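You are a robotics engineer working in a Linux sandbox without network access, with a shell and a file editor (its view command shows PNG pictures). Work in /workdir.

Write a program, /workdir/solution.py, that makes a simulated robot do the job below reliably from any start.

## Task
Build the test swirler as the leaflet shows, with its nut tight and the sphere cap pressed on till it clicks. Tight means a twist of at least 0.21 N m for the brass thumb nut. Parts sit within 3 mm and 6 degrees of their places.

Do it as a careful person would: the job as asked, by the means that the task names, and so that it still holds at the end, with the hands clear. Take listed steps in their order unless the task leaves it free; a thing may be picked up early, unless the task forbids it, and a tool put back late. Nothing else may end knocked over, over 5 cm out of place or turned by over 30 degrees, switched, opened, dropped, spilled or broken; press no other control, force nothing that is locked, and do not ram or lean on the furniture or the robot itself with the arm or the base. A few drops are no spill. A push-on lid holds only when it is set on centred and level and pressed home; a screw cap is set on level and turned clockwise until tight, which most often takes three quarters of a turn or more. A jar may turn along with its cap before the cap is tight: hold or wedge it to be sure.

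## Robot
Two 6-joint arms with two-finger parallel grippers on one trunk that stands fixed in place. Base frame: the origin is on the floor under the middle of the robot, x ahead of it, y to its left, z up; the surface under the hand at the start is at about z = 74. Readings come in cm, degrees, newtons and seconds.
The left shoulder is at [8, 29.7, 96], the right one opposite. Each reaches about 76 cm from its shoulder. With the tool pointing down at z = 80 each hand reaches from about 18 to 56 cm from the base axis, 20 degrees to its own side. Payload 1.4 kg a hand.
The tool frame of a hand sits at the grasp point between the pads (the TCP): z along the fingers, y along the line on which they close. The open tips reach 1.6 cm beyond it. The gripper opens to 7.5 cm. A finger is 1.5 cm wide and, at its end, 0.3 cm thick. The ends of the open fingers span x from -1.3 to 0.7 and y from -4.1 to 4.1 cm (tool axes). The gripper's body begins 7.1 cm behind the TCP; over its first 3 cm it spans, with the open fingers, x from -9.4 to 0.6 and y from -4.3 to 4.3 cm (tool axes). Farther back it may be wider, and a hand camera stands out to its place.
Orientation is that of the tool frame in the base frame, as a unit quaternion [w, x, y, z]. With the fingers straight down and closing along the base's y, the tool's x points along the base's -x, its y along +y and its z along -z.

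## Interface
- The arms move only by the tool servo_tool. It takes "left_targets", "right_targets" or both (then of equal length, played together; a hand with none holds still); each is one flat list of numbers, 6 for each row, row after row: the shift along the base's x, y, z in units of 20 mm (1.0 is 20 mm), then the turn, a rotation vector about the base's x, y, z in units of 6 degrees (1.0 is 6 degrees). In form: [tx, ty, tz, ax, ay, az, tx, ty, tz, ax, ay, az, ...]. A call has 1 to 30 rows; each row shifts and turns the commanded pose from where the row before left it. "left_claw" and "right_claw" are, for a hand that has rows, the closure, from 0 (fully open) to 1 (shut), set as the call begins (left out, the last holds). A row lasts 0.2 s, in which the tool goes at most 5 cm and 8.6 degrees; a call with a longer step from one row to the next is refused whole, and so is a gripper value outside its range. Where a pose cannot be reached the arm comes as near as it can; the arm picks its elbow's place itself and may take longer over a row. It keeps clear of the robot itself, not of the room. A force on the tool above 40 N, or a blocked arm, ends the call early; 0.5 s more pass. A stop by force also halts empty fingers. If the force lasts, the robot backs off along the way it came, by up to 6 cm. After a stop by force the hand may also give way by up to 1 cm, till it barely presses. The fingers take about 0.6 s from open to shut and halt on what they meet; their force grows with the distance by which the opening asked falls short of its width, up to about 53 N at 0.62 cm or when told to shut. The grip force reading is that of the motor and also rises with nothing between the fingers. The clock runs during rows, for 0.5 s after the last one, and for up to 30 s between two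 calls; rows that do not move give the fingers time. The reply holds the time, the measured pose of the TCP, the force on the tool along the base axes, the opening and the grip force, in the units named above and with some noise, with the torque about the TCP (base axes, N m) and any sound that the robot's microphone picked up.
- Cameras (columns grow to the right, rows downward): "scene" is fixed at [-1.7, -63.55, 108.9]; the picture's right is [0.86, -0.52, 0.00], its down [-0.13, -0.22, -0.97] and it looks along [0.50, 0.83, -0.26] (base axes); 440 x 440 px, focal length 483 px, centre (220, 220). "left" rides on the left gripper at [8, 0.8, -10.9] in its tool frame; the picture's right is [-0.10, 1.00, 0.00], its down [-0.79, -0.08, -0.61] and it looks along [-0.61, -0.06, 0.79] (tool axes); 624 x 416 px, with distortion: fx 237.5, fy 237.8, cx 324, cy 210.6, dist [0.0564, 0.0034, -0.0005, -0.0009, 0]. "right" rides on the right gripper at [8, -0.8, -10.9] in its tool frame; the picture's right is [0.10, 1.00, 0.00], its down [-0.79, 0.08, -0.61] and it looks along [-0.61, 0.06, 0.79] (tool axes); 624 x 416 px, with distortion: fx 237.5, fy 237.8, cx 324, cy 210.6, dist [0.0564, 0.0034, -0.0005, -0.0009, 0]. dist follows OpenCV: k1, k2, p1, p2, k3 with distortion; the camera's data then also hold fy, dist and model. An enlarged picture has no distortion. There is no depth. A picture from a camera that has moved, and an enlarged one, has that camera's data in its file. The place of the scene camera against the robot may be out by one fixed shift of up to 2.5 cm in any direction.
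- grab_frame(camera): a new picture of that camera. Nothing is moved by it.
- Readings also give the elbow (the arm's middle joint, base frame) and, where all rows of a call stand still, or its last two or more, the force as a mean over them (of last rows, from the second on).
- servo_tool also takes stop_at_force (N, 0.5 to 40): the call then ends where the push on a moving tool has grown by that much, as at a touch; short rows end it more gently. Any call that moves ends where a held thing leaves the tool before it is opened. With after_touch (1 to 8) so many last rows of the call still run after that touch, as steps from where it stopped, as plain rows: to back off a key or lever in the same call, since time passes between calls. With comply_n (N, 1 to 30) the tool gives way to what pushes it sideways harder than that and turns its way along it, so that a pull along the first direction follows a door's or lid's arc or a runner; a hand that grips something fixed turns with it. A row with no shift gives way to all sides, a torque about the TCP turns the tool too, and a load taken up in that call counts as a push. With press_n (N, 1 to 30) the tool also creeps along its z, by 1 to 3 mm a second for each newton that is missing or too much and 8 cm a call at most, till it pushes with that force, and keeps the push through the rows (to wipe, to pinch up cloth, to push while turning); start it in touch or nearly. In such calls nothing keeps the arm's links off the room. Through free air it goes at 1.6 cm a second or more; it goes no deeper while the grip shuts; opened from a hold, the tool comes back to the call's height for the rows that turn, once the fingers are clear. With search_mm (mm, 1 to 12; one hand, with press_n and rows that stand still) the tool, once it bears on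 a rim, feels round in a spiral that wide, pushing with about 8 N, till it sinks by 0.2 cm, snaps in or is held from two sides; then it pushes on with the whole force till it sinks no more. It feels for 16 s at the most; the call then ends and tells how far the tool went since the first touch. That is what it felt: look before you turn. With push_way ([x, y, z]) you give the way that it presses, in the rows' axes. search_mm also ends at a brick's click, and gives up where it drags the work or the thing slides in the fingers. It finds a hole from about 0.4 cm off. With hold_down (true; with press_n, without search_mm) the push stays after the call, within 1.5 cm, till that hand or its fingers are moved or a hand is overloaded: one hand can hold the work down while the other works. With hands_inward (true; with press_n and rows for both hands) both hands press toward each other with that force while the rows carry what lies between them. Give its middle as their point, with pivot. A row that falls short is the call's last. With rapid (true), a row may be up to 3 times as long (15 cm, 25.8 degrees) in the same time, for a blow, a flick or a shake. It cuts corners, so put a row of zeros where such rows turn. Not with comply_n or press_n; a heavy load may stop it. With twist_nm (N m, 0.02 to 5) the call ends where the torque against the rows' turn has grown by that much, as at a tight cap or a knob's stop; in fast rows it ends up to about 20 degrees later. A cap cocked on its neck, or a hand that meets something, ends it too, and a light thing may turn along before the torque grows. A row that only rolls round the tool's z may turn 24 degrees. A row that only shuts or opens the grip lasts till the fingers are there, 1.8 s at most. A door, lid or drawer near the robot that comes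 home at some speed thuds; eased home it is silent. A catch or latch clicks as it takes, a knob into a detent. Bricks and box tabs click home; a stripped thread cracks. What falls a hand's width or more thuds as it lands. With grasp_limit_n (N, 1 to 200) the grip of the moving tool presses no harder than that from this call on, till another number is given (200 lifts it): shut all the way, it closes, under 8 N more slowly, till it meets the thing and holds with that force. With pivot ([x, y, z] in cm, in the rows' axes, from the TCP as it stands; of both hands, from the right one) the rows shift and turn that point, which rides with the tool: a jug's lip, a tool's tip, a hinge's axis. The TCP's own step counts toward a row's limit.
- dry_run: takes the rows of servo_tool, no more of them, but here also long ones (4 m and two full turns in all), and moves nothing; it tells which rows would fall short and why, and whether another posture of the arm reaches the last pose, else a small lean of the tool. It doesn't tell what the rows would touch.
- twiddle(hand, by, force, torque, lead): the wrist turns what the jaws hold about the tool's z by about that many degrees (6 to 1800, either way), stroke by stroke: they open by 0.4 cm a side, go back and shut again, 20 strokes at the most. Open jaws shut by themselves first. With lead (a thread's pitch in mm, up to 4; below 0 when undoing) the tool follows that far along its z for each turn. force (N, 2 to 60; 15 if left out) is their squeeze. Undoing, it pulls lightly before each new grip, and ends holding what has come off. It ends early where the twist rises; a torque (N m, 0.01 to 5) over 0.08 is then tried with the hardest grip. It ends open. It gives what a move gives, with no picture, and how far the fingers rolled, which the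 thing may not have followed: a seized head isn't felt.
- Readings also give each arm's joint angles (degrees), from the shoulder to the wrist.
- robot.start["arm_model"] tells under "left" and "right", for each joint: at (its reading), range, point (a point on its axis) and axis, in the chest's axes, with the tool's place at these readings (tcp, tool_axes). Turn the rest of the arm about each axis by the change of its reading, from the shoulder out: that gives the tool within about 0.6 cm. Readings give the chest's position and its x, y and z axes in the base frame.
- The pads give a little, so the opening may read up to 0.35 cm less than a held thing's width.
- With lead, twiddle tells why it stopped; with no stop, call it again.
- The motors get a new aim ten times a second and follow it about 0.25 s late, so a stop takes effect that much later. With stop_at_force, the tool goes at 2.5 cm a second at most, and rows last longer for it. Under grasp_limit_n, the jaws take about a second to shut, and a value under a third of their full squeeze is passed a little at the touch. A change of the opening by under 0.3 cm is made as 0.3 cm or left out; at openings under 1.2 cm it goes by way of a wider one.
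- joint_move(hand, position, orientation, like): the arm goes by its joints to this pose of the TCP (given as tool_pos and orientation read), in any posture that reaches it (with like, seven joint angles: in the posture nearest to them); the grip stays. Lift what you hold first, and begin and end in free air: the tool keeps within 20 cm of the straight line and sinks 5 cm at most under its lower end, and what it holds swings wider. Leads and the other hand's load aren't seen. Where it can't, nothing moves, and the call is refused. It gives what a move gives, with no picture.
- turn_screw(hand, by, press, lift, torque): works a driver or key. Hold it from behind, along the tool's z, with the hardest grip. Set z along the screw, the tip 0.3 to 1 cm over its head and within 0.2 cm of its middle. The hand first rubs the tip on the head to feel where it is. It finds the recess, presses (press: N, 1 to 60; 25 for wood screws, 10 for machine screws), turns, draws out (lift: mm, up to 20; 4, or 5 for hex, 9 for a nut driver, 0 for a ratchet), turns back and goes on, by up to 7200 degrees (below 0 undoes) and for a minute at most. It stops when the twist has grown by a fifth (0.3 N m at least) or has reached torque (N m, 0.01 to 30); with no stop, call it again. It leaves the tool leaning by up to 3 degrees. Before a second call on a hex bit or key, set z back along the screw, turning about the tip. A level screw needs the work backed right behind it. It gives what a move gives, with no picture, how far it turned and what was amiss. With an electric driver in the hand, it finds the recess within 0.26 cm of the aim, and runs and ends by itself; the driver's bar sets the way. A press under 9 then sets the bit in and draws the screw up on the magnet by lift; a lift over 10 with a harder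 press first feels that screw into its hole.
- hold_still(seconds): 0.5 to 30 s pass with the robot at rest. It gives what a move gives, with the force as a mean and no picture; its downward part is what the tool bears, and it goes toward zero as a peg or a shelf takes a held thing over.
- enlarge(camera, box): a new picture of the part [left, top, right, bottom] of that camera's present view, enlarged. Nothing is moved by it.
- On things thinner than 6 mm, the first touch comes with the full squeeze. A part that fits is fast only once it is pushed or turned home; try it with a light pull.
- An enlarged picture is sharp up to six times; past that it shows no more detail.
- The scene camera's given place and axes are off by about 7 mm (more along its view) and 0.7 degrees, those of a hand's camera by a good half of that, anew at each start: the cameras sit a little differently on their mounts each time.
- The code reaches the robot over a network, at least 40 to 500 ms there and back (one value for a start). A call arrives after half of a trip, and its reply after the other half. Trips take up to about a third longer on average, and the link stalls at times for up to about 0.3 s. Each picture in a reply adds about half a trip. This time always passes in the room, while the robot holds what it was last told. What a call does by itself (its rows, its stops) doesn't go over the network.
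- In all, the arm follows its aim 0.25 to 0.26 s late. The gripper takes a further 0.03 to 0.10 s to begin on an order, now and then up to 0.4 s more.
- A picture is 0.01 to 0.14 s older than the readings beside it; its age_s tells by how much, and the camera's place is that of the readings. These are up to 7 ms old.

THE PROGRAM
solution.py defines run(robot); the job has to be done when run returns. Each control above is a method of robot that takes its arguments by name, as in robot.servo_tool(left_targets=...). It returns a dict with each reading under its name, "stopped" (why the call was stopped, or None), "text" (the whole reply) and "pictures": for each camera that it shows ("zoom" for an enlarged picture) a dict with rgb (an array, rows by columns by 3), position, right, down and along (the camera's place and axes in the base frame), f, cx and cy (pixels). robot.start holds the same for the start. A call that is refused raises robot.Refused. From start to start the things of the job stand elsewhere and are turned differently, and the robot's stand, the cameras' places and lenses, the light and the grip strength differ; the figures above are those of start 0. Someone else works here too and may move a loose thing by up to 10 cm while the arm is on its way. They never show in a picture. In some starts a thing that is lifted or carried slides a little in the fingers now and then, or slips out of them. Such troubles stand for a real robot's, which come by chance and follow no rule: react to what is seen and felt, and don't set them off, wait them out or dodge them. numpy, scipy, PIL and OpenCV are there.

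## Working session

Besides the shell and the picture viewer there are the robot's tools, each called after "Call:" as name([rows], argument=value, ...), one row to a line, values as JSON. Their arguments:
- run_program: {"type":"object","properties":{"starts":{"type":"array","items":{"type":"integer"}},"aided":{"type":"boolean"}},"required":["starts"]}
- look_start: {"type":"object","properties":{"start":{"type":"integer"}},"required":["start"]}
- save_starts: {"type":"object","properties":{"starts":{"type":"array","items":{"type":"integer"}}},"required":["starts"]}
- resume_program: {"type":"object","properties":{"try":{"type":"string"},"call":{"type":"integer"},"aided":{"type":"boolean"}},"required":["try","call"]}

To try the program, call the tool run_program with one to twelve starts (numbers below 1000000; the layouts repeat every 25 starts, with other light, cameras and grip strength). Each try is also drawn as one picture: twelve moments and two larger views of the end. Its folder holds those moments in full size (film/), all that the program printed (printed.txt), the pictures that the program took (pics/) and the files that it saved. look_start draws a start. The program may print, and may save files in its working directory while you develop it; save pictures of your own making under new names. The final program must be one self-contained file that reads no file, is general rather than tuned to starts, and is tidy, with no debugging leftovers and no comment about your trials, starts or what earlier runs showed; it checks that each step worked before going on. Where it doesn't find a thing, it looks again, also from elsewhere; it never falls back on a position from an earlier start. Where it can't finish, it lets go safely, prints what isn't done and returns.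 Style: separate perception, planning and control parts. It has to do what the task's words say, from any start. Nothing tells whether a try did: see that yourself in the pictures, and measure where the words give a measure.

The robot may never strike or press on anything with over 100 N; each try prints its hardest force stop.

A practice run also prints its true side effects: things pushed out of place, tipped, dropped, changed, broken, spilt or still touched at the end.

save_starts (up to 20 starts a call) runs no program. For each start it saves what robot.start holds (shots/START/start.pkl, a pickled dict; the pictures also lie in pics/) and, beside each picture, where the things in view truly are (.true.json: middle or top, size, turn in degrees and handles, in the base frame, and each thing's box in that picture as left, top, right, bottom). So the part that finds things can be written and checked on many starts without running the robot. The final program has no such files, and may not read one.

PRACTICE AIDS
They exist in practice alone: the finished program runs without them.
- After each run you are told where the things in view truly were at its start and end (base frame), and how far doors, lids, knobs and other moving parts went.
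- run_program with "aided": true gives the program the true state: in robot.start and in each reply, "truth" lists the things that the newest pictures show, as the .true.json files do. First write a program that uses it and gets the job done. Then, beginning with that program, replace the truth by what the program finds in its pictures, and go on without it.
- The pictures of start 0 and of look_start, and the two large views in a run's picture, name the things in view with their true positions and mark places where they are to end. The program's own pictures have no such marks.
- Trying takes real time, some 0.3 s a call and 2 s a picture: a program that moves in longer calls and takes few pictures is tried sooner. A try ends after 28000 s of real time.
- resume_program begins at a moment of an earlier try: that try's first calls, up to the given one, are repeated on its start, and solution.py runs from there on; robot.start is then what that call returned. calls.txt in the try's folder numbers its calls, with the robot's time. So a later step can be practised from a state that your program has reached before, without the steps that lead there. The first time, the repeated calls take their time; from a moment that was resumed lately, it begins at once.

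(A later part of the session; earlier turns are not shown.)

```bash
cd /workdir && cat src/l_strategy.py src/m_control.py
```

```text
# =============================================================================
# Planning: which move comes next
# =============================================================================

Move = namedtuple('Move', 'transfer target')


def on_table(spots, kind, lies, every=30):
    """The poses of a part that lies so at some spots, in all headings."""
    return [shift(*spot, TABLE) @ turn(z=angle) @ lie for spot in spots
            for lie in lies for angle in ([0] if kind.round(lie) else range(0, 360, every))]


class Strategy:
    EASY = 2.2  # a transfer that costs more is worth a move that prepares it
    GAIN = 0.7  # by how much such a move has to make it cheaper
    SPOTS = np.array(list(itertools.product(np.arange(26.0, 60), np.arange(-26.0, 42))))
    PLAIN_GRIP = VANE.grips[1][0]  # upright, by the faces

    def __init__(self, world, planner):
        self.world, self.planner, self.plate = world, planner, world.plate

    def loose(self, kind):
        return [thing for thing in self.world.all(kind) if thing.host is not self.plate]

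    def strays(self):
        return [vane for vane in self.world.all(VANE) if vane.host is None]

    def vacant(self, host, kind):
        """The vacant places of a host, without those that a fallen vane is near."""
        return [place for place in self.world.vacant(host, kind) if all(
            norm((host.pose @ place)[:2, 3] - vane.middle[:2]) > self.nearness(vane, vane) for vane in self.strays())]

    def places_in(self, host, kind):
        return Target(kind, host, self.vacant(host, kind))

    @staticmethod
    def nearness(thing, other):
        """Within this distance, another part may keep the fingers from a part."""
        return thing.kind.reach + other.kind.radius + 1.5

    def move(self, things, *targets, below=np.inf):
        """The cheapest move of one of the things into one of the targets."""
        best = None
        for target in targets:
            transfer = self.planner.transfer(things, target, below)
            if transfer:
                best, below = Move(transfer, target), transfer.cost
        return best

    def next_move(self, kind):
        """The move that puts a part of this kind on the plate, or that prepares for it."""
        seats = self.places_in(self.plate, kind)
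        if kind is not VANE:
            thing = self.loose(kind)[0]
            return self.settle_plate() or self.deliver(thing, seats) or self.tip_up(thing) or self.uncover(thing)
        for vane in self.strays():
            move = self.deliver(vane, seats, self.places_in(self.world.rack, VANE)) or self.uncover(vane)
            if move:
                return move
        vanes = [vane for vane in self.loose(VANE) if vane.host]
        return vanes and (self.settle_plate() or self.prepared(self.move(vanes, seats), partial(self.help_vanes, vanes)))

    def prepared(self, direct, prepare):
        """The direct move, unless it is hard and another one can make it easier."""
        cost = direct.transfer.cost if direct else np.inf
        return (cost > self.EASY and prepare(cost - self.GAIN)) or direct

    def deliver(self, thing, *targets):
        return self.prepared(self.move([thing], *targets), partial(self.relay, thing, targets))

    def relay(self, thing, targets, to_beat):
        """Takes a part to a spot on the table from which a target is easier to reach."""
        kind, options = thing.kind, []
        for place in on_table(self.free_spots(thing)[:60], kind, kind.rests):
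            with self.world.supposing(thing, place):
                bound = min((option[0] for target in targets for option in self.planner.options([thing], target)),
                            default=np.inf)
            if bound < to_beat:
                options.append((bound, place))
        best, least = None, to_beat + 2.5
        for bound, place in sorted(options, key=lambda option: option[0])[:250]:
            there = self.move([thing], Target(kind, None, [place]), below=least - bound)
            if there:
                with self.world.supposing(thing, place):
                    onward = self.move([thing], *targets, below=min(to_beat, least - there.transfer.cost))
                if onward:
                    best, least = there, there.transfer.cost + onward.transfer.cost
        return best

    def tip_up(self, thing):
        """Sets a part that has fallen over down at a handy spot, as nearly upright as one grip allows."""
        kind, spots = thing.kind, self.free_spots(thing)[:24:2]
        for angle in range(0, 181, 12):
            move = self.move([thing], Target(kind, None, on_table(spots, kind, [kind.laid(turn(y=angle))])))
            if move:
                return move
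        return None

    def uncover(self, thing):
        """Takes away a neighbour of a part that the fingers can't get at."""
        neighbours = [other for other in self.world.things if other is not thing and other.kind in ORDER
                      and norm((other.middle - thing.middle)[:2]) < self.nearness(thing, other)]
        for other in sorted(neighbours, key=lambda other: norm(other.middle - thing.middle)):
            if other.host is None:
                move = self.set_aside(other, thing.middle[:2])
            else:
                hosts = [self.world.rack] + [self.plate] * (other.host is not self.plate)
                move = thing.kind is other.kind and self.move([other], *[self.places_in(host, VANE) for host in hosts])
            if move:
                return move
        return None

    def free_spots(self, thing, reserved=None):
        """Places on the table with room for a thing and the hand round it, the handiest first."""
        grid = self.SPOTS
        room = self.world.room_on_table(grid, [thing]) - thing.kind.radius
        if reserved is not None:
            room = np.minimum(room, norm(grid - reserved, axis=1) - PLATE.radius - thing.kind.radius)
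        reach = np.max([norm(grid - chain.base, axis=1) for chain in self.planner.calibration.chains.values()], 0)
        cost = np.maximum(reach - 42, 0) / 5 + np.maximum(5 - room, 0)
        spots = np.zeros((0, 2))
        for i in np.argsort(cost):
            if room[i] > 0.8 and (norm(grid[i] - spots, axis=1) > 4).all():
                spots = np.vstack([spots, grid[i]])
        return spots

    def set_aside(self, thing, reserved):
        """Takes a part out of the way, well clear of a spot."""
        for spot in self.free_spots(thing, reserved)[:10]:
            move = self.move([thing], Target(thing.kind, None, on_table([spot], thing.kind, thing.kind.rests[:1])))
            if move:
                return move
        return None

    def put_away(self, arm, thing):
        """Where a part that is in the hand can be left; None if there is no such place."""
        kind, spots = thing.kind, self.free_spots(thing)[:30]
        targets = [self.places_in(self.world.rack, kind)] + [
            Target(kind, None, on_table([spot], kind, lies)) for lies in (kind.rests, kind.lies) for spot in spots]
        for target in targets:
            if self.planner.placing(arm.hand, thing, grip_on(arm, thing), target)[1] is not None:
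                return target
        return None

    def work_costs(self, spots):
        """How bad spots are for the plate, by the left arm's reach and its room to turn above them."""
        reach = norm(spots - self.planner.calibration.chains['left'].base, axis=-1)
        overhead = self.world.surroundings.distance(np.c_[spots, np.full(len(spots), TABLE + 24)])
        return np.maximum(reach - 42, 0) + np.maximum(32 - reach, 0) + np.maximum(15 - overhead, 0)

    def settle_plate(self):
        """A move toward having the plate at a good spot for the work; None if it is at one."""
        plate, here = self.plate, self.plate.pose[:2, 3]
        if self.work_costs(here[None])[0] < 2.5:
            return None
        small = [thing for thing in self.world.things if thing.host is None and thing.kind in ORDER]
        spots = self.SPOTS[self.work_costs(self.SPOTS) < 1.5]
        spots = spots[self.world.room_on_table(spots, [plate] + small) > PLATE.radius + 1.2]
        gaps = np.array([norm(spots - thing.middle[:2], axis=1) - thing.kind.radius - PLATE.radius
                         for thing in small] + [np.full(len(spots), 9.0)])
        room = np.minimum(self.world.room_on_table(spots, [plate] + small) - PLATE.radius,
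                          np.where(gaps > 1, gaps, 9).min(0))
        costs = (self.work_costs(spots) + 4 * (gaps <= 1).sum(0) + np.maximum(3 - room, 0)
                 + norm(spots - here, axis=1) / 20)
        for i in np.argsort(costs)[:30:3]:
            target = Target(PLATE, None, [shift(*spots[i], TABLE)])
            blockers = [thing for thing, gap in zip(small, gaps[:, i]) if gap <= 1]
            move = self.set_aside(blockers[0], spots[i]) if blockers else self.move([plate], target)
            if move:
                return move
        return None

    def plain_cost(self, vane):
        return self.planner.best_pose('left', vane.pose @ VANE.symmetries @ self.PLAIN_GRIP.pose, Planner.APPROACH,
                                      self.PLAIN_GRIP.width + Planner.OPENING, [vane])[0]

    def help_vanes(self, vanes, to_beat):
        """Turns the plate if a vane is handy, else takes a vane to a handier slot of the rack."""
        handiest = min(vanes, key=self.plain_cost)
        if self.plain_cost(handiest) < 1.2:
            return self.turn_plate(handiest, to_beat)
        rack, options = self.world.rack, []
        for slot in self.vacant(rack, VANE):
            with self.world.supposing(handiest, rack.pose @ slot):
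                options.append((self.plain_cost(handiest), slot))
        handy = [slot for cost, slot in options if cost < min(1.2, min(c for c, _ in options) + 0.2)]
        return self.move(vanes, Target(VANE, rack, handy))

    def turn_plate(self, vane, to_beat):
        """Turns the plate so that most of its vacant slots are easy to reach."""
        plate, vacant, options = self.plate, self.world.vacant(self.plate, VANE), []
        if any(norm(stray.middle - plate.middle) < PLATE.reach + VANE.reach for stray in self.strays()):
            return None
        for angle in range(-180, 180, 20):
            place = plate.pose @ turn(z=angle)
            with self.world.supposing(plate, place):
                costs = [self.planner.placing('left', vane, self.PLAIN_GRIP, Target(VANE, plate, [seat]))[0]
                         for seat in vacant]
            if min(costs) + self.plain_cost(vane) < min(to_beat, self.EASY):
                options.append((np.minimum(costs, 3).sum() + abs(angle) / 400, place))
        for _, place in sorted(options, key=lambda option: option[0]):
            move = self.move([plate], Target(PLATE, None, [place], spinning=False))
            if move:
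                return move
        return None


# =============================================================================
# Control: one arm, moved in true poses
# =============================================================================

class Trouble(Exception):
    """A step didn't work."""


def mislaid(thing, what):
    """The trouble of a thing that isn't where it was believed to be; it counts as missing from now on."""
    thing.lose()
    return Trouble(what % thing.kind.name)


def pose_read(readings, hand):
    w, x, y, z = readings[hand + '_orientation']
    return pose(Rotation.from_quat([x, y, z, w]).as_matrix(), readings[hand + '_tool_pos'])


def camera_read(data):
    u, _, v = np.linalg.svd(np.stack([data['right'], data['down'], data['along']], 1))
    return pose(u @ v, data['position'])


class Arm:
    ROW_UNITS = np.array([2, 2, 2, 6, 6, 6])

    def __init__(self, robot, hand, calibration):
        self.robot, self.hand, self.calibration = robot, hand, calibration
        self.reply = robot.start
        self.read = self.aim = pose_read(self.reply, hand)
        self.heard = ''
        self.lift = 0.0  # N, upward: what the command is set to exert
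        self.touching = False  # whether the tool may be held off its aim by what it touches
        self.grasp = 0.0  # the gap at which the fingers have shut on something

    @property
    def pose(self):
        """The tool's true pose."""
        return self.calibration.tool(self.hand, self.read)

    @property
    def gap(self):
        return self.reply[self.hand + '_finger_gap']

    @property
    def squeezing(self):
        return self.reply[self.hand + '_finger_force'] > 15

    @property
    def twist(self):
        """N m against a clockwise turn about the vertical."""
        return self.reply[self.hand + '_ft_torque'][2]

    def joint_room(self, tools):
        return self.calibration.chains[self.hand].margin(self.calibration.joints(self.hand, np.array(tools)))

    def call(self, name, **arguments):
        try:
            self.reply = getattr(self.robot, name)(**arguments)
        except self.robot.Refused as refusal:
            raise Trouble('the robot refused a call: %s' % refusal)
        self.heard += self.reply.get('heard', '')
        self.read = self.aim = pose_read(self.reply, self.hand)
        return self.reply

    def follow(self, tools, rest=2, gap=None, lift=None, touching=False, **options):
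        """Runs through the poses, a row each, and tells whether it got to the end."""
        chain = self.calibration.chains[self.hand]
        only_friction = norm(difference(self.aim, self.read)[:3]) < 0.3
        if tools and (self.joint_room(tools) < -2).any():
            raise Trouble('a pose is out of reach of the %s arm' % self.hand)
        reads = [between(self.aim, self.read, 0 if self.touching else 0.6 if only_friction else 1)]
        reads += [self.calibration.reading(self.hand, T) for T in tools]
        lifts = np.linspace(self.lift, self.lift if lift is None else lift, len(reads))
        commands = [chain.straining(T, force * UP) for T, force in zip(reads, lifts)]
        rows = [difference(A, B) / self.ROW_UNITS for A, B in zip(commands, commands[1:])]
        rows += [np.zeros(6)] * rest
        if gap is not None:
            options[self.hand + '_claw'] = float(np.clip(1 - gap / FULL_GAP, 0, 1))
        for first in range(0, len(rows), 30):
            options[self.hand + '_targets'] = np.ravel(rows[first:first + 30]).tolist()
            stopped = self.call('servo_tool', **options)['stopped'] or ''
            if self.grasp and (self.gap < self.grasp / 2 or 'left the tool' in stopped):
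                self.grasp, self.lift, self.touching = 0.0, 0.0, False
                raise Trouble('a part has slipped out of the %s hand' % self.hand)
            if stopped:
                note('STOP', stopped[:60])
                self.lift, self.touching = 0.0, False
                return False
        self.aim, self.lift, self.touching = reads[-1], lifts[-1], touching
        return True

    def glide(self, goal, stride=1.0, **options):
        begin = self.calibration.tool(self.hand, self.aim) if self.touching else self.pose
        return self.follow(straight(begin, goal, stride), **options)

    def strain(self, lift):
        """Stays in place and takes up an upward force; a negative one presses down."""
        here = self.calibration.tool(self.hand, self.aim) if self.touching else self.pose
        return self.follow([here] * (2 + int(abs(lift - self.lift) / 3)), lift=lift, touching=self.touching)

    def settle(self, goal, tolerance=0.06):
        """Works off the sideways lag that the joints' friction leaves."""
        for _ in range(4):
            miss = difference(self.pose, goal)
            if norm(miss * [1, 1, 0, 0.1, 0.1, 0.1]) < tolerance:
                return
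            self.glide(raised(goal, -miss[2]), 0.5)

    def open(self, gap):
        self.grasp = 0.0
        self.follow([], rest=3, gap=gap, touching=self.touching)

    def shut(self):
        self.follow([], rest=6, gap=0, touching=self.touching)
        self.grasp = self.gap

    def picture(self, points=None):
        """A picture from this hand's camera: whole, or enlarged round some points."""
        if points is None:
            data = self.robot.grab_frame(camera=self.hand)['pictures'][self.hand]
        else:
            whole = Picture(self.robot.start['pictures'][self.hand],
                            self.calibration.camera(self.hand, self.read))
            data = self.robot.enlarge(camera=self.hand, box=whole.frame_round(points))['pictures']['zoom']
        return Picture(data, self.calibration.camera(self.hand, self.read))
```

```bash
cd /workdir && cat src/n_job.py src/p_job.py
```

```text
# =============================================================================
# Control: taking parts and putting them down
# =============================================================================

class Handler:
    NUDGES = ((0, 0), (0, 0), (0.22, 0), (-0.22, 0), (0, 0.2), (0, -0.2), (0.45, 0), (-0.45, 0))  # of each try at a seat
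    HOME = 0.45  # a part that rests nearer than this has gone in
    THIN = 0.7  # a part that lies flatter is taken with the fingertips touching down

    def __init__(self, arms, world, planner, eyes):
        self.arms, self.world, self.planner, self.eyes = arms, world, planner, eyes

    def outline(self, arm):
        """Points of the hand and its load in the tool's frame, their margins, and the load."""
        load = self.world.carried_by(arm)
        points = np.vstack([hand_points(arm.gap)]
                           + [apply(inv(arm.pose) @ thing.pose, thing.kind.points) for thing in load])
        return points, np.r_[HAND_MARGINS, np.zeros(len(points) - len(HAND_MARGINS))], load

    def travel(self, arm, goal):
        way = self.planner.route(arm.hand, arm.pose, goal, arm.gap, self.world.carried_by(arm))
        if way is None:
            raise Trouble('no free way for the %s arm' % arm.hand)
        if not arm.follow(way):
            raise Trouble('the %s arm was stopped on its way' % arm.hand)

    def rise(self, arm):
        """Straight up, till the hand and its load are above all that stands on the table."""
        lack = AIRSPACE[2] - lowest_point(arm.pose, self.outline(arm)[0])
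        if lack > 0:
            arm.glide(self.planner.lifted(arm.hand, arm.pose, arm.pose[2, 3] + lack + 1), 1.5)

    def back_off(self, arm):
        """Takes a hand up; if it carries nothing, it first lets go of what it may have shut on."""
        if arm.squeezing and not self.world.carried_by(arm):
            arm.strain(0)
            arm.open(max(arm.gap + Planner.LETTING_GO, 1.5))
        self.rise(arm)

    def park(self, arm):
        home = self.planner.home(arm.hand)
        if norm(difference(arm.pose, home)[:3]) > 3:
            self.travel(arm, home)

    def arm(self, hand):
        """An arm to work with; the other one gets out of its way."""
        self.park(self.arms[other_hand(hand)])
        return self.arms[hand]

    def carry(self, move):
        arm, thing = self.arm(move.transfer.hand), move.transfer.thing
        self.take(arm, thing, move.transfer.grip, move.transfer.opening)
        self.put(arm, thing, move.target)

    def put(self, arm, thing, target):
        (self.set_down if target.host is None else self.insert)(arm, thing, target)

    def reach(self, arm, thing, grip, opening):
        """Shuts the fingers on a part; gives its pose as seen, and the tool's before they shut."""
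        arm.open(grip.width + opening)
        self.travel(arm, raised(thing.pose @ grip.pose, Planner.APPROACH))
        seen = self.eyes.locate(arm, thing)
        if seen is None:
            raise mislaid(thing.host or thing, 'the %s is not where it was')
        goal = seen @ grip.pose
        arm.glide(raised(goal, Planner.APPROACH - 0.8))
        if not arm.glide(raised(goal, 0.5), 0.5, stop_at_force=12):
            raise mislaid(thing, 'the fingers met something at the %s')
        arm.glide(goal, 0.4)
        arm.settle(goal, 0.12)
        if np.ptp(apply(thing.pose, thing.kind.points)[:, 2]) < self.THIN:
            arm.glide(raised(goal, -0.45), 0.2, touching=True)
            seen = raised(seen, lowest_point(arm.pose, FINGERTIP_POINTS) - lowest_point(seen, thing.kind.points))
        before = arm.pose
        arm.shut()
        note('shut', thing.kind.name, arm.gap, grip.width, difference(goal, before)[:3], difference(goal, arm.pose))
        if abs(arm.gap + 0.12 - grip.width) > 0.3:
            raise mislaid(thing, 'the fingers missed the %s')
        return seen, before

    def take(self, arm, thing, grip, opening):
        way_out = self.planner.way_out(thing)
        seen, before = self.reach(arm, thing, grip, opening)
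        if thing.host is not None:
            again = self.eyes.locate(arm, thing)
            note('again', again is not None and to_step(inv(seen) @ again))
            seen = seen if again is None else again
        self.hold(arm, thing, seen)
        weight = sum(part.kind.weight for part in self.world.carried_by(arm))
        if weight > 2:
            arm.strain(weight)
        arm.glide(raised(before, way_out if weight < 5 else 2.5), 0.7)
        note('lifted', difference(before, arm.pose), arm.reply[arm.hand + '_ft_force'])

    @staticmethod
    def hold(arm, thing, seen):
        """The closing fingers have centred the thing between them."""
        thing.put(seen, arm)
        thing.local = shift(y=-apply(thing.local, thing.kind.middle)[1]) @ thing.local

    def best_place(self, arm, thing, target):
        place = self.planner.placing(arm.hand, thing, grip_on(arm, thing), target, -0.3)[1]
        if place is None:
            raise Trouble('no place for the %s as it is held' % thing.kind.name)
        return place

    def set_down(self, arm, thing, target):
        place = self.best_place(arm, thing, target)
        goal = place @ inv(thing.local)
        self.travel(arm, raised(goal, 2.5))
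        arm.glide(raised(goal, 1.2), 0.5)
        arm.glide(raised(goal, -0.3), 0.3, touching=True)
        note('down', difference(goal, arm.pose), arm.reply[arm.hand + '_ft_force'])
        self.release(arm, thing, place, None)

    def abandon(self, arm, thing):
        """Lowers a part onto whatever is under it and lets go."""
        arm.glide(raised(arm.pose, TABLE - lowest_point(arm.pose, self.outline(arm)[0])), 0.5, stop_at_force=8)
        self.release(arm, thing, thing.pose, None)

    def insert(self, arm, thing, target):
        short = []  # how far from home each try was held up
        for nudge in self.NUDGES:
            place = self.best_place(arm, thing, target)
            goal = self.line_up(arm, thing, target, place)
            goal = shift(*apply(turn(z=heading(goal[:3, 1]) - 90), (*nudge, 0)) + thing.aim_off) @ goal
            short.append(self.lower(arm, goal, target.travel))
            if short[-1] < self.HOME and (thing.kind is not CAP or self.press(arm)):
                return self.release(arm, thing, target.host.pose @ place, target.host)
            arm.glide(raised(goal, target.travel + Planner.HOVER))
            if thing.kind is PLUG and np.less(short, 1.5).sum() > 2:
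                shroud = self.world.all(SHROUD)[0]
                shroud.put(shroud.pose)
                raise Trouble('the shroud is in the way of the neck plug')
        raise Trouble('the %s does not go in' % thing.kind.name)

    def line_up(self, arm, thing, target, place):
        """Brings a part over its place; gives the tool's pose with the part home."""
        height = target.travel + Planner.HOVER
        hover = raised(target.host.pose @ place @ inv(thing.local), height + 1.5)
        for tool in itertools.islice(self.planner.peering(arm.hand, hover, arm.gap, thing, target.host), 3):
            self.travel(arm, tool)
            host = self.eyes.standing(arm, target.host, self.eyes.close_up(arm, target.host, 1))
            if host is not None:
                if norm(difference(arm.pose, hover)[:2]) > 2:
                    self.travel(arm, raised(host @ place @ inv(thing.local), height))
                return host @ place @ inv(self.eyes.held(arm, thing))
        raise mislaid(target.host, 'the %s is not where it was')

    def lower(self, arm, goal, travel):
        """Lowers a part into the mouth of its seat and on; gives how far from home it has come to rest."""
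        arm.glide(raised(goal, travel + 1.3))
        arm.glide(raised(goal, travel + 0.45), 0.4)
        arm.settle(raised(goal, travel + 0.45))
        note('mouth', difference(raised(goal, travel + 0.45), arm.pose))
        inside = raised(goal, max(travel - 1.5, -0.3))
        arm.glide(inside, 0.25, stop_at_force=12, touching=True)
        note('in', difference(inside, arm.pose), arm.reply[arm.hand + '_ft_force'])
        if travel > 1.2 and difference(inside, arm.pose)[2] < 0.75:
            arm.glide(raised(goal, -0.3), 0.5, stop_at_force=12, touching=True)
            note('home', difference(goal, arm.pose), arm.reply[arm.hand + '_ft_force'])
        miss = difference(goal, arm.pose)
        return max(miss[2], norm(miss[:2]) - 0.2)

    @staticmethod
    def press(arm):
        """Presses ever harder until a snap is heard."""
        arm.heard = ''
        for force in range(6, 27, 3):
            if not arm.strain(-force) or 'snap' in arm.heard:
                break
        note('pressed', force, arm.heard, arm.reply[arm.hand + '_ft_force'])
        arm.strain(0)
        return 'snap' in arm.heard

    def release(self, arm, thing, place, host):
        if arm.lift:
            arm.strain(0)
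        arm.open(arm.gap + Planner.LETTING_GO + 0.2)
        thing.put(place, host)
        arm.glide(raised(arm.pose, Planner.APPROACH))


class Spanner:
    """Screws the nut down with the left hand, stroke by stroke."""

    GRIP = Grip(shift(z=0.7) @ POINTING_DOWN @ shift(z=-PAD), 2.95, 0)
    NEEDED, AIMED_AT = 0.22, 0.32  # N m beyond the friction of free turning
    BEARING = 0.08  # N m at which the nut has met the collar
    LONGEST = 1.6 * 360 * (THREAD_TOP - NUT_HOME) / PITCH

    def __init__(self, handler):
        self.handler = handler
        self.twists = []  # (degrees turned, N m read)

    @property
    def turned(self):
        return self.twists[-1][0] if self.twists else 0

    def gains(self):
        """Each twist so far beyond the friction of free turning, as the mean of two readings."""
        angles, twists = np.array([(0, 0)] + self.twists).T
        free = twists[angles < self.turned - 240]
        return angles[1:], (twists[1:] + twists[:-1]) / 2 - np.clip(np.median(free) if len(free) else 1, 0, 0.15)

    def ended(self):
        """The twist is there, or it has stopped growing as the fingers slip."""
        angles, gains = self.gains()
        slack = np.r_[0, angles[gains < self.AIMED_AT / 2]][-1]
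        return bool(self.twists) and (gains[-1] > self.AIMED_AT or self.turned - slack > 110
                                      or self.turned > self.LONGEST)

    def tighten(self, nut):
        handler, arm = self.handler, self.handler.arm('left')
        stack = [nut.host] + handler.world.carried_by(nut.host)
        gap = self.GRIP.width + Planner.LETTING_GO + 0.3
        span = handler.planner.stroke(arm.hand, nut.pose @ self.GRIP.pose, gap, stack)
        if span is None or span[0] - span[1] < 50:
            raise Trouble('there is no room to turn the nut')
        first, last = span
        seen, _ = handler.reach(arm, nut, self.GRIP._replace(pose=turn(z=first) @ self.GRIP.pose), Planner.OPENING)
        axis = shift(*seen[:2, 3], seen[2, 3] - nut.local[2, 3]) @ turn(z=heading(seen[:3, 0]))

        def tool(angle):
            return axis @ shift(z=nut.local[2, 3]) @ turn(z=angle) @ self.GRIP.pose

        while True:
            self.stroke(arm, nut, tool, first, last)
            arm.strain(0)
            arm.open(gap)
            if self.ended():
                break
            arm.follow([tool(angle) for angle in np.linspace(last, first, 2 + (first - last) // 8)[1:]])
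            arm.settle(tool(first), 0.12)
            arm.shut()
        arm.glide(raised(arm.pose, Planner.APPROACH))
        note('screwed', self.turned, self.gains()[1][-8:])
        reached, self.twists = self.gains()[1][-10:].max(), []
        if reached < self.NEEDED:
            raise Trouble('the nut does not get tight')

    def stroke(self, arm, nut, tool, angle, last):
        """One clockwise stroke; once the nut bears, in short steps that press the plate down against spinning."""
        while angle > last and not self.ended():
            bearing = bool(self.twists) and self.gains()[1][-1] > self.BEARING
            step = min(12 if bearing else 48, angle - last)
            way = [tool(a) for a in np.linspace(angle, angle - step, 2 + (step - 1) // 8)[1:]]
            if not arm.follow(way, rest=3, lift=-9 if bearing else -3, touching=True):
                raise Trouble('the hand was stopped at the nut')
            angle -= step
            nut.local = raised(nut.local, -min(PITCH * step / 360, nut.local[2, 3] - NUT_HOME))
            self.twists.append((self.turned + step, arm.twist))
            note('twist', self.turned, arm.twist, arm.reply[arm.hand + '_ft_force'], arm.heard)


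# =============================================================================
# The job
# =============================================================================

class Job:
    PATIENCE, MOST_STEPS = 20, 130  # troubles and steps before giving up

    def __init__(self, robot):
        start = robot.start
        chains = {hand: Chain(start['arm_model'][hand], np.array(start['chest position'])) for hand in HANDS}
        mounts = {hand: inv(pose_read(start, hand)) @ camera_read(start['pictures'][hand]) for hand in HANDS}
        calibration = Calibration(chains, mounts)
        self.world = World()
        self.arms = {hand: Arm(robot, hand, calibration) for hand in HANDS}
        planner = Planner(self.world, calibration)
        self.strategy = Strategy(self.world, planner)
        self.handler = Handler(self.arms, self.world, planner, Eyes(self.world, calibration))
        self.scout, self.spanner = Scout(self.handler), Spanner(self.handler)
        self.explored = self.tight = False
        self.move = None  # the one that is under way
        self.unchecked = None  # an arm and the part that it has just put down

    def steps_left(self):
        """The leaflet's steps that are not done, in their order: a name and the part that it is about."""
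        steps = [('%s put on' % kind.name, kind) for kind in ORDER if self.strategy.loose(kind)]
        if not self.tight:
            steps.insert(len(steps) - len(self.strategy.loose(CAP)), ('nut tightened', None))
        return steps

    def in_hand(self):
        return [thing for thing in self.world.things if isinstance(thing.host, Arm)]

    def advance(self):
        """Does the one thing that is due."""
        if not self.explored:
            self.scout.explore()
            self.explored = True
        elif self.world.missing():
            self.recover(self.world.missing()[0])
        elif self.unchecked:
            due, self.unchecked = self.unchecked, None
            self.scout.check(*due)
        elif self.in_hand():
            self.put_down(self.in_hand()[0])
        else:
            self.build(self.steps_left()[0][1])

    def recover(self, thing):
        self.scout.recover(thing)
        if thing.kind is SHROUD and thing.host:
            self.unchecked = self.scout.free_arm(thing.middle), thing

    def build(self, kind):
        move = self.move = self.strategy.next_move(kind) if kind else self.strategy.settle_plate()
        if move:
            self.handler.carry(move)
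            self.move, self.unchecked = None, (self.arms[move.transfer.hand], move.transfer.thing)
        elif kind:
            self.world.leeway = min(self.world.leeway + 0.8, 1.6)
            raise Trouble('no grip takes the %s to its place' % kind.name)
        else:
            self.spanner.tighten(self.world.all(NUT)[0])
            self.tight = True

    def put_down(self, thing):
        """Ends a move that was broken off, or else leaves the part where it can be taken anew."""
        arm = self.handler.arm(thing.host.hand)
        target = self.move.target if self.move else self.strategy.put_away(arm, thing)
        if target is None:
            raise Trouble('there is nowhere to leave the %s' % thing.kind.name)
        self.handler.put(arm, thing, target)
        self.move, self.unchecked = None, (arm, thing)

    def take_stock(self):
        """After a trouble: a move goes on only if its host has to be found first; else its grip is shunned."""
        slipped = [thing for thing in self.in_hand() if not thing.host.grasp]
        for thing in slipped:
            thing.lose()
        if self.move and not (self.in_hand() and self.move.target.host in self.world.missing()):
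            self.handler.planner.setbacks[self.move.transfer.key] += not slipped
            self.move = None
        for arm in self.arms.values():
            with suppress(Trouble):
                self.handler.back_off(arm)

    def work(self):
        troubles = 0
        for _ in range(self.MOST_STEPS):
            if troubles >= self.PATIENCE or not (self.steps_left() or self.unchecked):
                break
            try:
                self.advance()
            except Exception as trouble:
                note('!! TROUBLE', trouble if isinstance(trouble, Trouble) else traceback.format_exc())
                print('Trouble:', trouble)
                troubles += 1
                self.take_stock()

    def withdraw(self):
        """Leaves what the hands hold and takes them clear."""
        self.move = None
        for leave in (self.put_down, lambda thing: self.handler.abandon(thing.host, thing)):
            for thing in self.in_hand():
                with suppress(Trouble):
                    leave(thing)
        for arm in self.arms.values():
            with suppress(Trouble):
                self.handler.rise(arm)
                self.handler.park(arm)


def run(robot):
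    job = Job(robot)
    job.work()
    job.withdraw()
    left = [name for name, _ in job.steps_left()]
    print('Not done: ' + ', '.join(left) if left else 'The swirler is built.')
```

```bash
cd /workdir && cat src/o_scout.py src/i_eyes.py
```

```text
# =============================================================================
# Control: looking round for the things
# =============================================================================

class Scout:
    LOOKOUTS = {'left': ((34, 8), (34, 34), (60, 36), (60, 10)),
                'right': ((34, -8), (58, -6), (56, -30), (34, -32))}
    WIDE, CLOSE = 10, 3  # radii to inspect
    WORTH_A_LOOK, SURE = 0.25, 0.36

    def __init__(self, handler):
        self.handler, self.world = handler, handler.world
        self.planner, self.eyes = handler.planner, handler.eyes

    def viewpoints(self, arm, target):
        tools = self.planner.viewpoints(arm.hand, np.array(target, float), *self.handler.outline(arm))
        if len(tools) == 0:
            raise Trouble('the %s camera cannot be brought to bear' % arm.hand)
        return tools

    def face(self, arm, target, among):
        """Brings the camera to one of the nearest viewpoints of a target."""
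        tools = self.viewpoints(arm, target)[:among]
        self.handler.travel(arm, min(tools, key=lambda T: norm(difference(arm.pose, T) / [1, 1, 1, 6, 6, 6])))

    def circle(self, arm, spot, count):
        """Takes the camera round a spot, and stops at each viewpoint."""
        for tool in self.planner.spread(arm.hand, self.viewpoints(arm, spot), spot, count):
            self.handler.travel(arm, tool)
            yield

    def free_arm(self, spot):
        """An empty hand to look at a spot with, the nearer one if it can be."""
        hand = 'left' if spot[1] > -3 else 'right'
        arm = self.handler.arm(other_hand(hand) if self.world.carried_by(self.handler.arms[hand]) else hand)
        self.handler.rise(arm)
        if arm.gap < FULL_GAP - 0.5:
            arm.open(FULL_GAP)
        return arm

    def look_round(self):
        views = []
        for arm in self.handler.arms.values():
            self.handler.rise(arm)
        for hand, spots in self.LOOKOUTS.items():
            for spot in spots:
                with suppress(Trouble):
                    arm = self.handler.arm(hand)
                    self.face(arm, (*spot, TABLE), 40)
                    views.append(self.eyes.view(arm))
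        return views

    def explore(self):
        """Calibrates the arms, finds the kit, and maps what stands round it."""
        for hand in HANDS:
            arm = self.handler.arm(hand)
            for gap, doubt in ((5.5, [0.5] * 3 + [0.7] * 3), (2.8, [0.15] * 3 + [0.5] * 3)):
                arm.open(gap)
                if not any(self.eyes.fingers(arm, doubt) for _ in range(3)):
                    raise Trouble('the %s camera does not show the fingers' % hand)
            arm.open(FULL_GAP)
        for _ in range(4):
            views = self.look_round()
            if self.find_plate(views) and all(self.calibrate(hand, views) for hand in HANDS):
                break
        else:
            raise Trouble('the back plate is not to be seen')
        self.find_kit(views)
        self.world.surroundings = self.eyes.survey(views).surroundings(self.world.things)

    def find_plate(self, views):
        plate, arm = self.world.plate, self.handler.arm('left')
        for _, place in self.eyes.survey(views).candidates(PLATE, PLATE.lies)[:3]:
            plate.put(place)
            self.face(arm, plate.middle, 30)
            if self.eyes.sight_plate(arm, rough=True, anew=True):
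                return True
        plate.lose()
        return False

    def calibrate(self, hand, views):
        """Sights the plate from many postures; adds the whole views from there to the given ones."""
        arm, misses = self.handler.arm(hand), 0
        tools = self.viewpoints(arm, self.world.plate.pose[:3, 3])
        for count, tool in enumerate(self.planner.varied(hand, tools, 7)):
            self.handler.travel(arm, tool)
            misses += not self.eyes.sight_plate(arm, rough=count < 3)
            views.append(self.eyes.view(arm))
        return misses <= 2

    def find_kit(self, views):
        """Searches the views, and then new ones, for all that is missing."""
        for attempt in range(4):
            if attempt:
                views += self.look_round()
            survey = self.eyes.survey(views[-8:] if attempt else views)
            for thing in self.world.missing():
                for place in self.candidates(survey, thing.kind, thing.kind.lies[:1], self.world.plate.middle):
                    if self.identify(thing, place) or (attempt and self.inspect(thing, place[:3, 3], self.CLOSE)):
                        break
            if not self.world.missing():
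                return
        raise Trouble('not to be found: ' + ', '.join(thing.kind.name for thing in self.world.missing()))

    def candidates(self, survey, kind, lies, near):
        """The likeliest poses of a part by a survey; likelier near a point."""
        found = sorted(survey.candidates(kind, lies), key=lambda pair: norm(pair[1][:2, 3] - near[:2]) / 60 - pair[0])
        note('candidates', kind.name, [(round(float(s), 2), T[:2, 3].round().tolist()) for s, T in found])
        return [place for _, place in found if self.world.unclaimed(place[:3, 3])][:3]

    def identify(self, thing, place, pushed=False):
        """Tells whether a thing stands at a place or, if it may have been pushed, near it."""
        arm = self.free_arm(place[:3, 3])
        self.face(arm, apply(place, thing.kind.middle), 10)
        thing.put(place)
        found = self.eyes.identify(arm, thing)
        if pushed and not found:
            self.eyes.trace(arm, thing)
            found = self.eyes.identify(arm, thing)
        if not found:
            thing.put(Thing.NOWHERE)
        return found

    def inspect(self, thing, spot, radius):
        """Looks for a part round a spot from several sides, however it lies; tells whether it is found."""
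        if thing.kind not in ORDER:
            return False
        arm, spot = self.free_arm(spot), np.r_[spot[:2], max(spot[2], TABLE + 1.5)]
        clues = [self.eyes.clues(arm, spot, radius + thing.kind.reach / 2) for _ in self.circle(arm, spot, 4)]
        hunches = [T for _, T in self.world.homes(thing) if norm(T[:2, 3] - spot[:2]) < radius]
        sureness, place = Search(thing.kind, clues, self.world).near(spot, radius + 3, hunches)
        note('* inspected', thing.kind.name, spot, radius, '->', sureness, apply(place, thing.kind.middle), lean(place))
        if radius > self.CLOSE:
            return sureness > self.WORTH_A_LOOK and self.inspect(thing, apply(place, thing.kind.middle), self.CLOSE)
        if sureness > self.SURE:
            self.world.lodge(thing, place)
        return not thing.missing

    def haunts(self, thing):
        """Spots to look for a part that has fallen or been moved, the likeliest first, with their radii."""
        last = np.r_[apply(thing.last_pose, thing.kind.middle)[:2], TABLE]
        yield last, self.WIDE
        yield apply(thing.last_pose, thing.kind.middle), self.CLOSE
        for place in self.candidates(self.eyes.survey(self.look_round()), thing.kind, thing.kind.lies, last):
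            yield place[:3, 3], self.CLOSE
        for host in sorted((self.world.plate, self.world.rack), key=lambda host: norm(host.middle - last)):
            yield host.pose[:3, 3], self.WIDE
        for spot in last + ring(1.7 * self.WIDE, 0, 15)[::2, :3]:
            if self.world.surroundings.may_hold(spot):
                yield spot, self.WIDE

    def recover(self, thing):
        """Finds a thing again."""
        if thing.kind in ORDER:
            found = any(self.inspect(thing, *haunt) for haunt in self.haunts(thing))
        else:
            found = self.identify(thing, thing.last_pose, pushed=True) or any(
                self.identify(thing, place, pushed=True) for place in self.candidates(
                    self.eyes.survey(self.look_round()), thing.kind, thing.kind.lies, thing.last_pose[:3, 3]))
        if not found:
            raise Trouble('the %s is not to be found' % thing.kind.name)

    def check(self, arm, thing):
        """Makes sure that a part is where it was put; if it isn't, it counts as loose or as missing."""
        kind, tolerance = thing.kind, 0.3 if thing.kind is SHROUD else 0.55
        if thing.host is None:
            if kind.off_balance(thing.pose) > 1 or self.eyes.standing(arm, thing) is None:
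                thing.lose()
            return
        fit = kind is not SHROUD and self.eyes.seated(arm, thing)
        note('seated', fit and fit.step)
        if fit and kind.apart(thing.pose, fit.pose) < tolerance:
            return
        fits = list(filter(None, [self.eyes.seated(arm, thing) for _ in self.circle(arm, thing.middle, 4)]))
        if len(fits) < 2:
            raise mislaid(thing, 'the %s is not to be seen in its seat')
        place = thing.pose @ from_step(fused(fits, Eyes.SEAT_DOUBT, np.repeat([0.05, 0.3], 3)))
        note('* checked', len(fits), difference(thing.pose, place), kind.apart(thing.pose, place))
        if kind.apart(thing.pose, place) > tolerance:
            thing.aim_off = 0.5 * (thing.aim_off + (thing.pose - place)[:3, 3] * [1, 1, 0])
            thing.put(place)
            raise Trouble('the %s does not sit well' % kind.name)


# =============================================================================
# Perception: measuring things from close by
# =============================================================================

class Eyes:
    GOOD, SURE = 0.45, 0.55  # shares of a shape's edges that have to be found
    SEAT_DOUBT = (0.2, 0.2, 0.3, 2, 2, 1.5)

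    def __init__(self, world, calibration):
        self.world, self.calibration = world, calibration

    def close_up(self, arm, thing, slack, sinking=0.0):
        points = apply(thing.pose, thing.kind.points)
        return arm.picture(np.vstack([points + unit(points - thing.middle) * slack, points - sinking * UP]))

    def view(self, arm):
        """A whole picture, sorted by colour."""
        picture, tool = arm.picture(), arm.pose
        hidden = [apply(tool @ T, part.corners) for part, T, _ in hand_shape(arm.gap).members]
        hidden += [apply(thing.pose, thing.kind.points) for thing in self.world.carried_by(arm)]
        return View(picture, arm.hand, arm.read, hidden)

    def survey(self, views):
        for view in views:
            view.picture.camera = self.calibration.camera(view.hand, view.read)
        return Survey(views)

    def clues(self, arm, spot, radius):
        known = [(thing.kind.shape, thing.pose) for thing in self.world.things if norm(thing.middle - spot) < 30]
        return Clues(arm.picture(spot + ring(radius, 0, 5)[:, :3]), self.view(arm),
                     Group([(hand_shape(arm.gap), arm.pose)] + known), spot)

    def fingers(self, arm, doubt):
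        """Learns from the fingers how the camera sits on the hand."""
        picture = arm.picture(apply(arm.pose, list(itertools.product([0], (-4.5, 4.5), (-3, 3)))))
        picture.camera = self.calibration.mount(arm.hand)
        sight = -unit(picture.camera[:3, 3]) * doubt[2]
        fit = max((Fit(picture, finger_edges(arm.gap), shift(*sight * k), doubt) for k in (0, -0.7, 0.7, -1.4, 1.4)),
                  key=lambda fit: fit.support)
        shown(picture, fit, 'fingers', to_step(fit.pose))
        return fit.support > 0.65 and self.calibration.learn_fingers(
            arm.hand, inv(picture.camera) @ fit.pose, fit.information)

    def sight_plate(self, arm, rough, anew=False):
        """Learns from the plate where the camera is; anew, also where the plate is."""
        plate = self.world.plate
        picture = self.close_up(arm, plate, 4 if rough else 1)
        if rough:
            fit = self.fit(arm, picture, [plate], plate.pose, (2, 2, 1, 2.5, 2.5, 4), range(-15, 16, 10))
        else:
            fit = self.fit(arm, picture, [plate], plate.pose, (0.5, 0.5, 0.5, 1, 1, 1.5))
        if fit.support < self.SURE:
            return not rough and self.sight_plate(arm, True)
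        if anew:
            self.calibration.put_plate(fit.pose)
        learnt = self.calibration.learn_plate(arm.hand, arm.read, inv(picture.camera) @ fit.pose, fit.information)
        plate.put(self.calibration.plate())
        return learnt

    def covers(self, arm, picture, own):
        """What may stand between the camera and these things."""
        eye, near = picture.camera[:3, 3], []
        sight = own[0].middle - eye
        for other in self.world.things:
            share = np.clip((other.middle - eye) @ sight / (sight @ sight), 0, 1)
            if other not in own and (norm(eye + share * sight - other.middle)
                                     < other.kind.reach + own[0].kind.reach):
                near.append((other.kind.shape, other.pose))
        return Group([(hand_shape(arm.gap + 0.25), arm.pose)] + near)

    @staticmethod
    def body(things, frame):
        return Group([(thing.kind.shape, inv(frame) @ thing.pose) for thing in things])

    def fit(self, arm, picture, own, frame, doubt, turns=(0,), spots=((0, 0),)):
        """Fits some things as one body; doubt and the turns and spots to begin at count in the given frame."""
        shape, covers = self.body(own, frame), self.covers(arm, picture, own)
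        best = max((Fit(picture, shape, frame @ shift(*spot) @ turn(z=angle), doubt, covers)
                    for spot in spots for angle in turns), key=lambda fit: fit.support)
        best.motion = best.pose @ inv(frame)
        shown(picture, best, own[0].kind.name, best.step)
        return best

    def standing(self, arm, thing, picture=None, without=None, doubt=(0.6, 0.6, 0.2, 0.4, 0.4, 2), **beginnings):
        """A loose thing as it is seen from here; None if it isn't about where it was."""
        picture = picture or self.close_up(arm, thing, 1.5)
        own = [part for part in [thing] + self.world.carried_by(thing) if part is not without]
        frame = shift(*thing.middle[:2], TABLE)
        if thing.kind.off_balance(thing.pose) > 1:
            doubt = np.maximum(doubt, (0, 0, 0, 3, 3, 3))
        fit = self.fit(arm, picture, own, frame, doubt, **beginnings)
        if fit.support < self.GOOD:
            return None
        seen = fit.motion @ thing.pose
        level = shift(*fit.pose[:2, 3], TABLE) @ turn(z=heading(fit.pose[:3, 0]))
        thing.put(level @ inv(frame) @ thing.pose)
        return seen

    def identify(self, arm, thing):
        """Tells whether a thing is truly about where a survey put it, and how it is turned."""
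        if thing.kind is PLATE:
            turns = range(0, 360 if self.world.carried_by(thing) else 40, 10)
        else:
            turns = (0,) if thing.kind.round(thing.pose) else (0, -10, 10, 180, 170, 190)
        picture = self.close_up(arm, thing, 2.5)
        return self.standing(arm, thing, picture, doubt=(1, 1, 0.2, 0.4, 0.4, 4), turns=turns) is not None

    def trace(self, arm, host):
        """Follows the plate or the rack to where it may have been pushed."""
        own, frame = [host] + self.world.carried_by(host), shift(*host.middle[:2], TABLE)
        fit = self.fit(arm, self.close_up(arm, host, 10), own, frame, (2, 2, 0.01, 0.01, 0.01, 8),
                       spots=list(itertools.product(range(-8, 9, 4), repeat=2)))
        host.put(fit.motion @ host.pose)

    def locate(self, arm, thing):
        """Like standing, but also for a thing in a host."""
        if thing.host is None:
            return self.standing(arm, thing)
        seen = self.standing(arm, thing.host, self.close_up(arm, thing, 3.5))
        return None if seen is None else seen @ thing.local

    def held(self, arm, thing):
        """A thing's pose in the tool's frame, as far as the camera tells it; a clear slide is remembered."""
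        picture = self.close_up(arm, thing, 1.0, sinking=1.5)
        sight = PAD * UP - self.calibration.mount(arm.hand)[:3, 3]
        frame = arm.pose @ shift(z=PAD) @ turn(y=heading(sight[[2, 0]]))
        shape, covers = self.body([thing], frame), self.covers(arm, picture, [thing])
        method = EdgeOnFit if thing.kind is VANE and arm.gap < 1 else GripFit
        stayed = method(picture, shape, frame, covers)
        slid = max([method(picture, shape, guess, covers)
                    for guess in stayed.slid_guesses(unit(-frame[2, :3] * [1, 0, 1]))] + [stayed],
                   key=lambda fit: fit.support)
        fit = slid if slid.support > max(1.25 * stayed.support, method.GOOD) else stayed
        note('  options', stayed.support, slid.support, to_step(inv(frame) @ slid.pose))
        shown(picture, fit, 'held ' + thing.kind.name, difference(frame, fit.pose))
        seen = fit.pose @ inv(frame) @ thing.pose if fit.support > method.GOOD else thing.pose
        if fit is not stayed:
            thing.put(seen, arm)
        return inv(arm.pose) @ seen

    def seated(self, arm, thing):
        """The fit of a thing against its host, from where it was put; None if one of them isn't seen."""
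        picture = self.close_up(arm, thing, 3.5)
        host = self.standing(arm, thing.host, picture, without=thing)
        if host is None:
            return None
        picture.camera = thing.host.pose @ inv(host) @ picture.camera
        fit = self.fit(arm, picture, [thing], thing.pose, self.SEAT_DOUBT)
        return fit if fit.support >= self.GOOD else None
```

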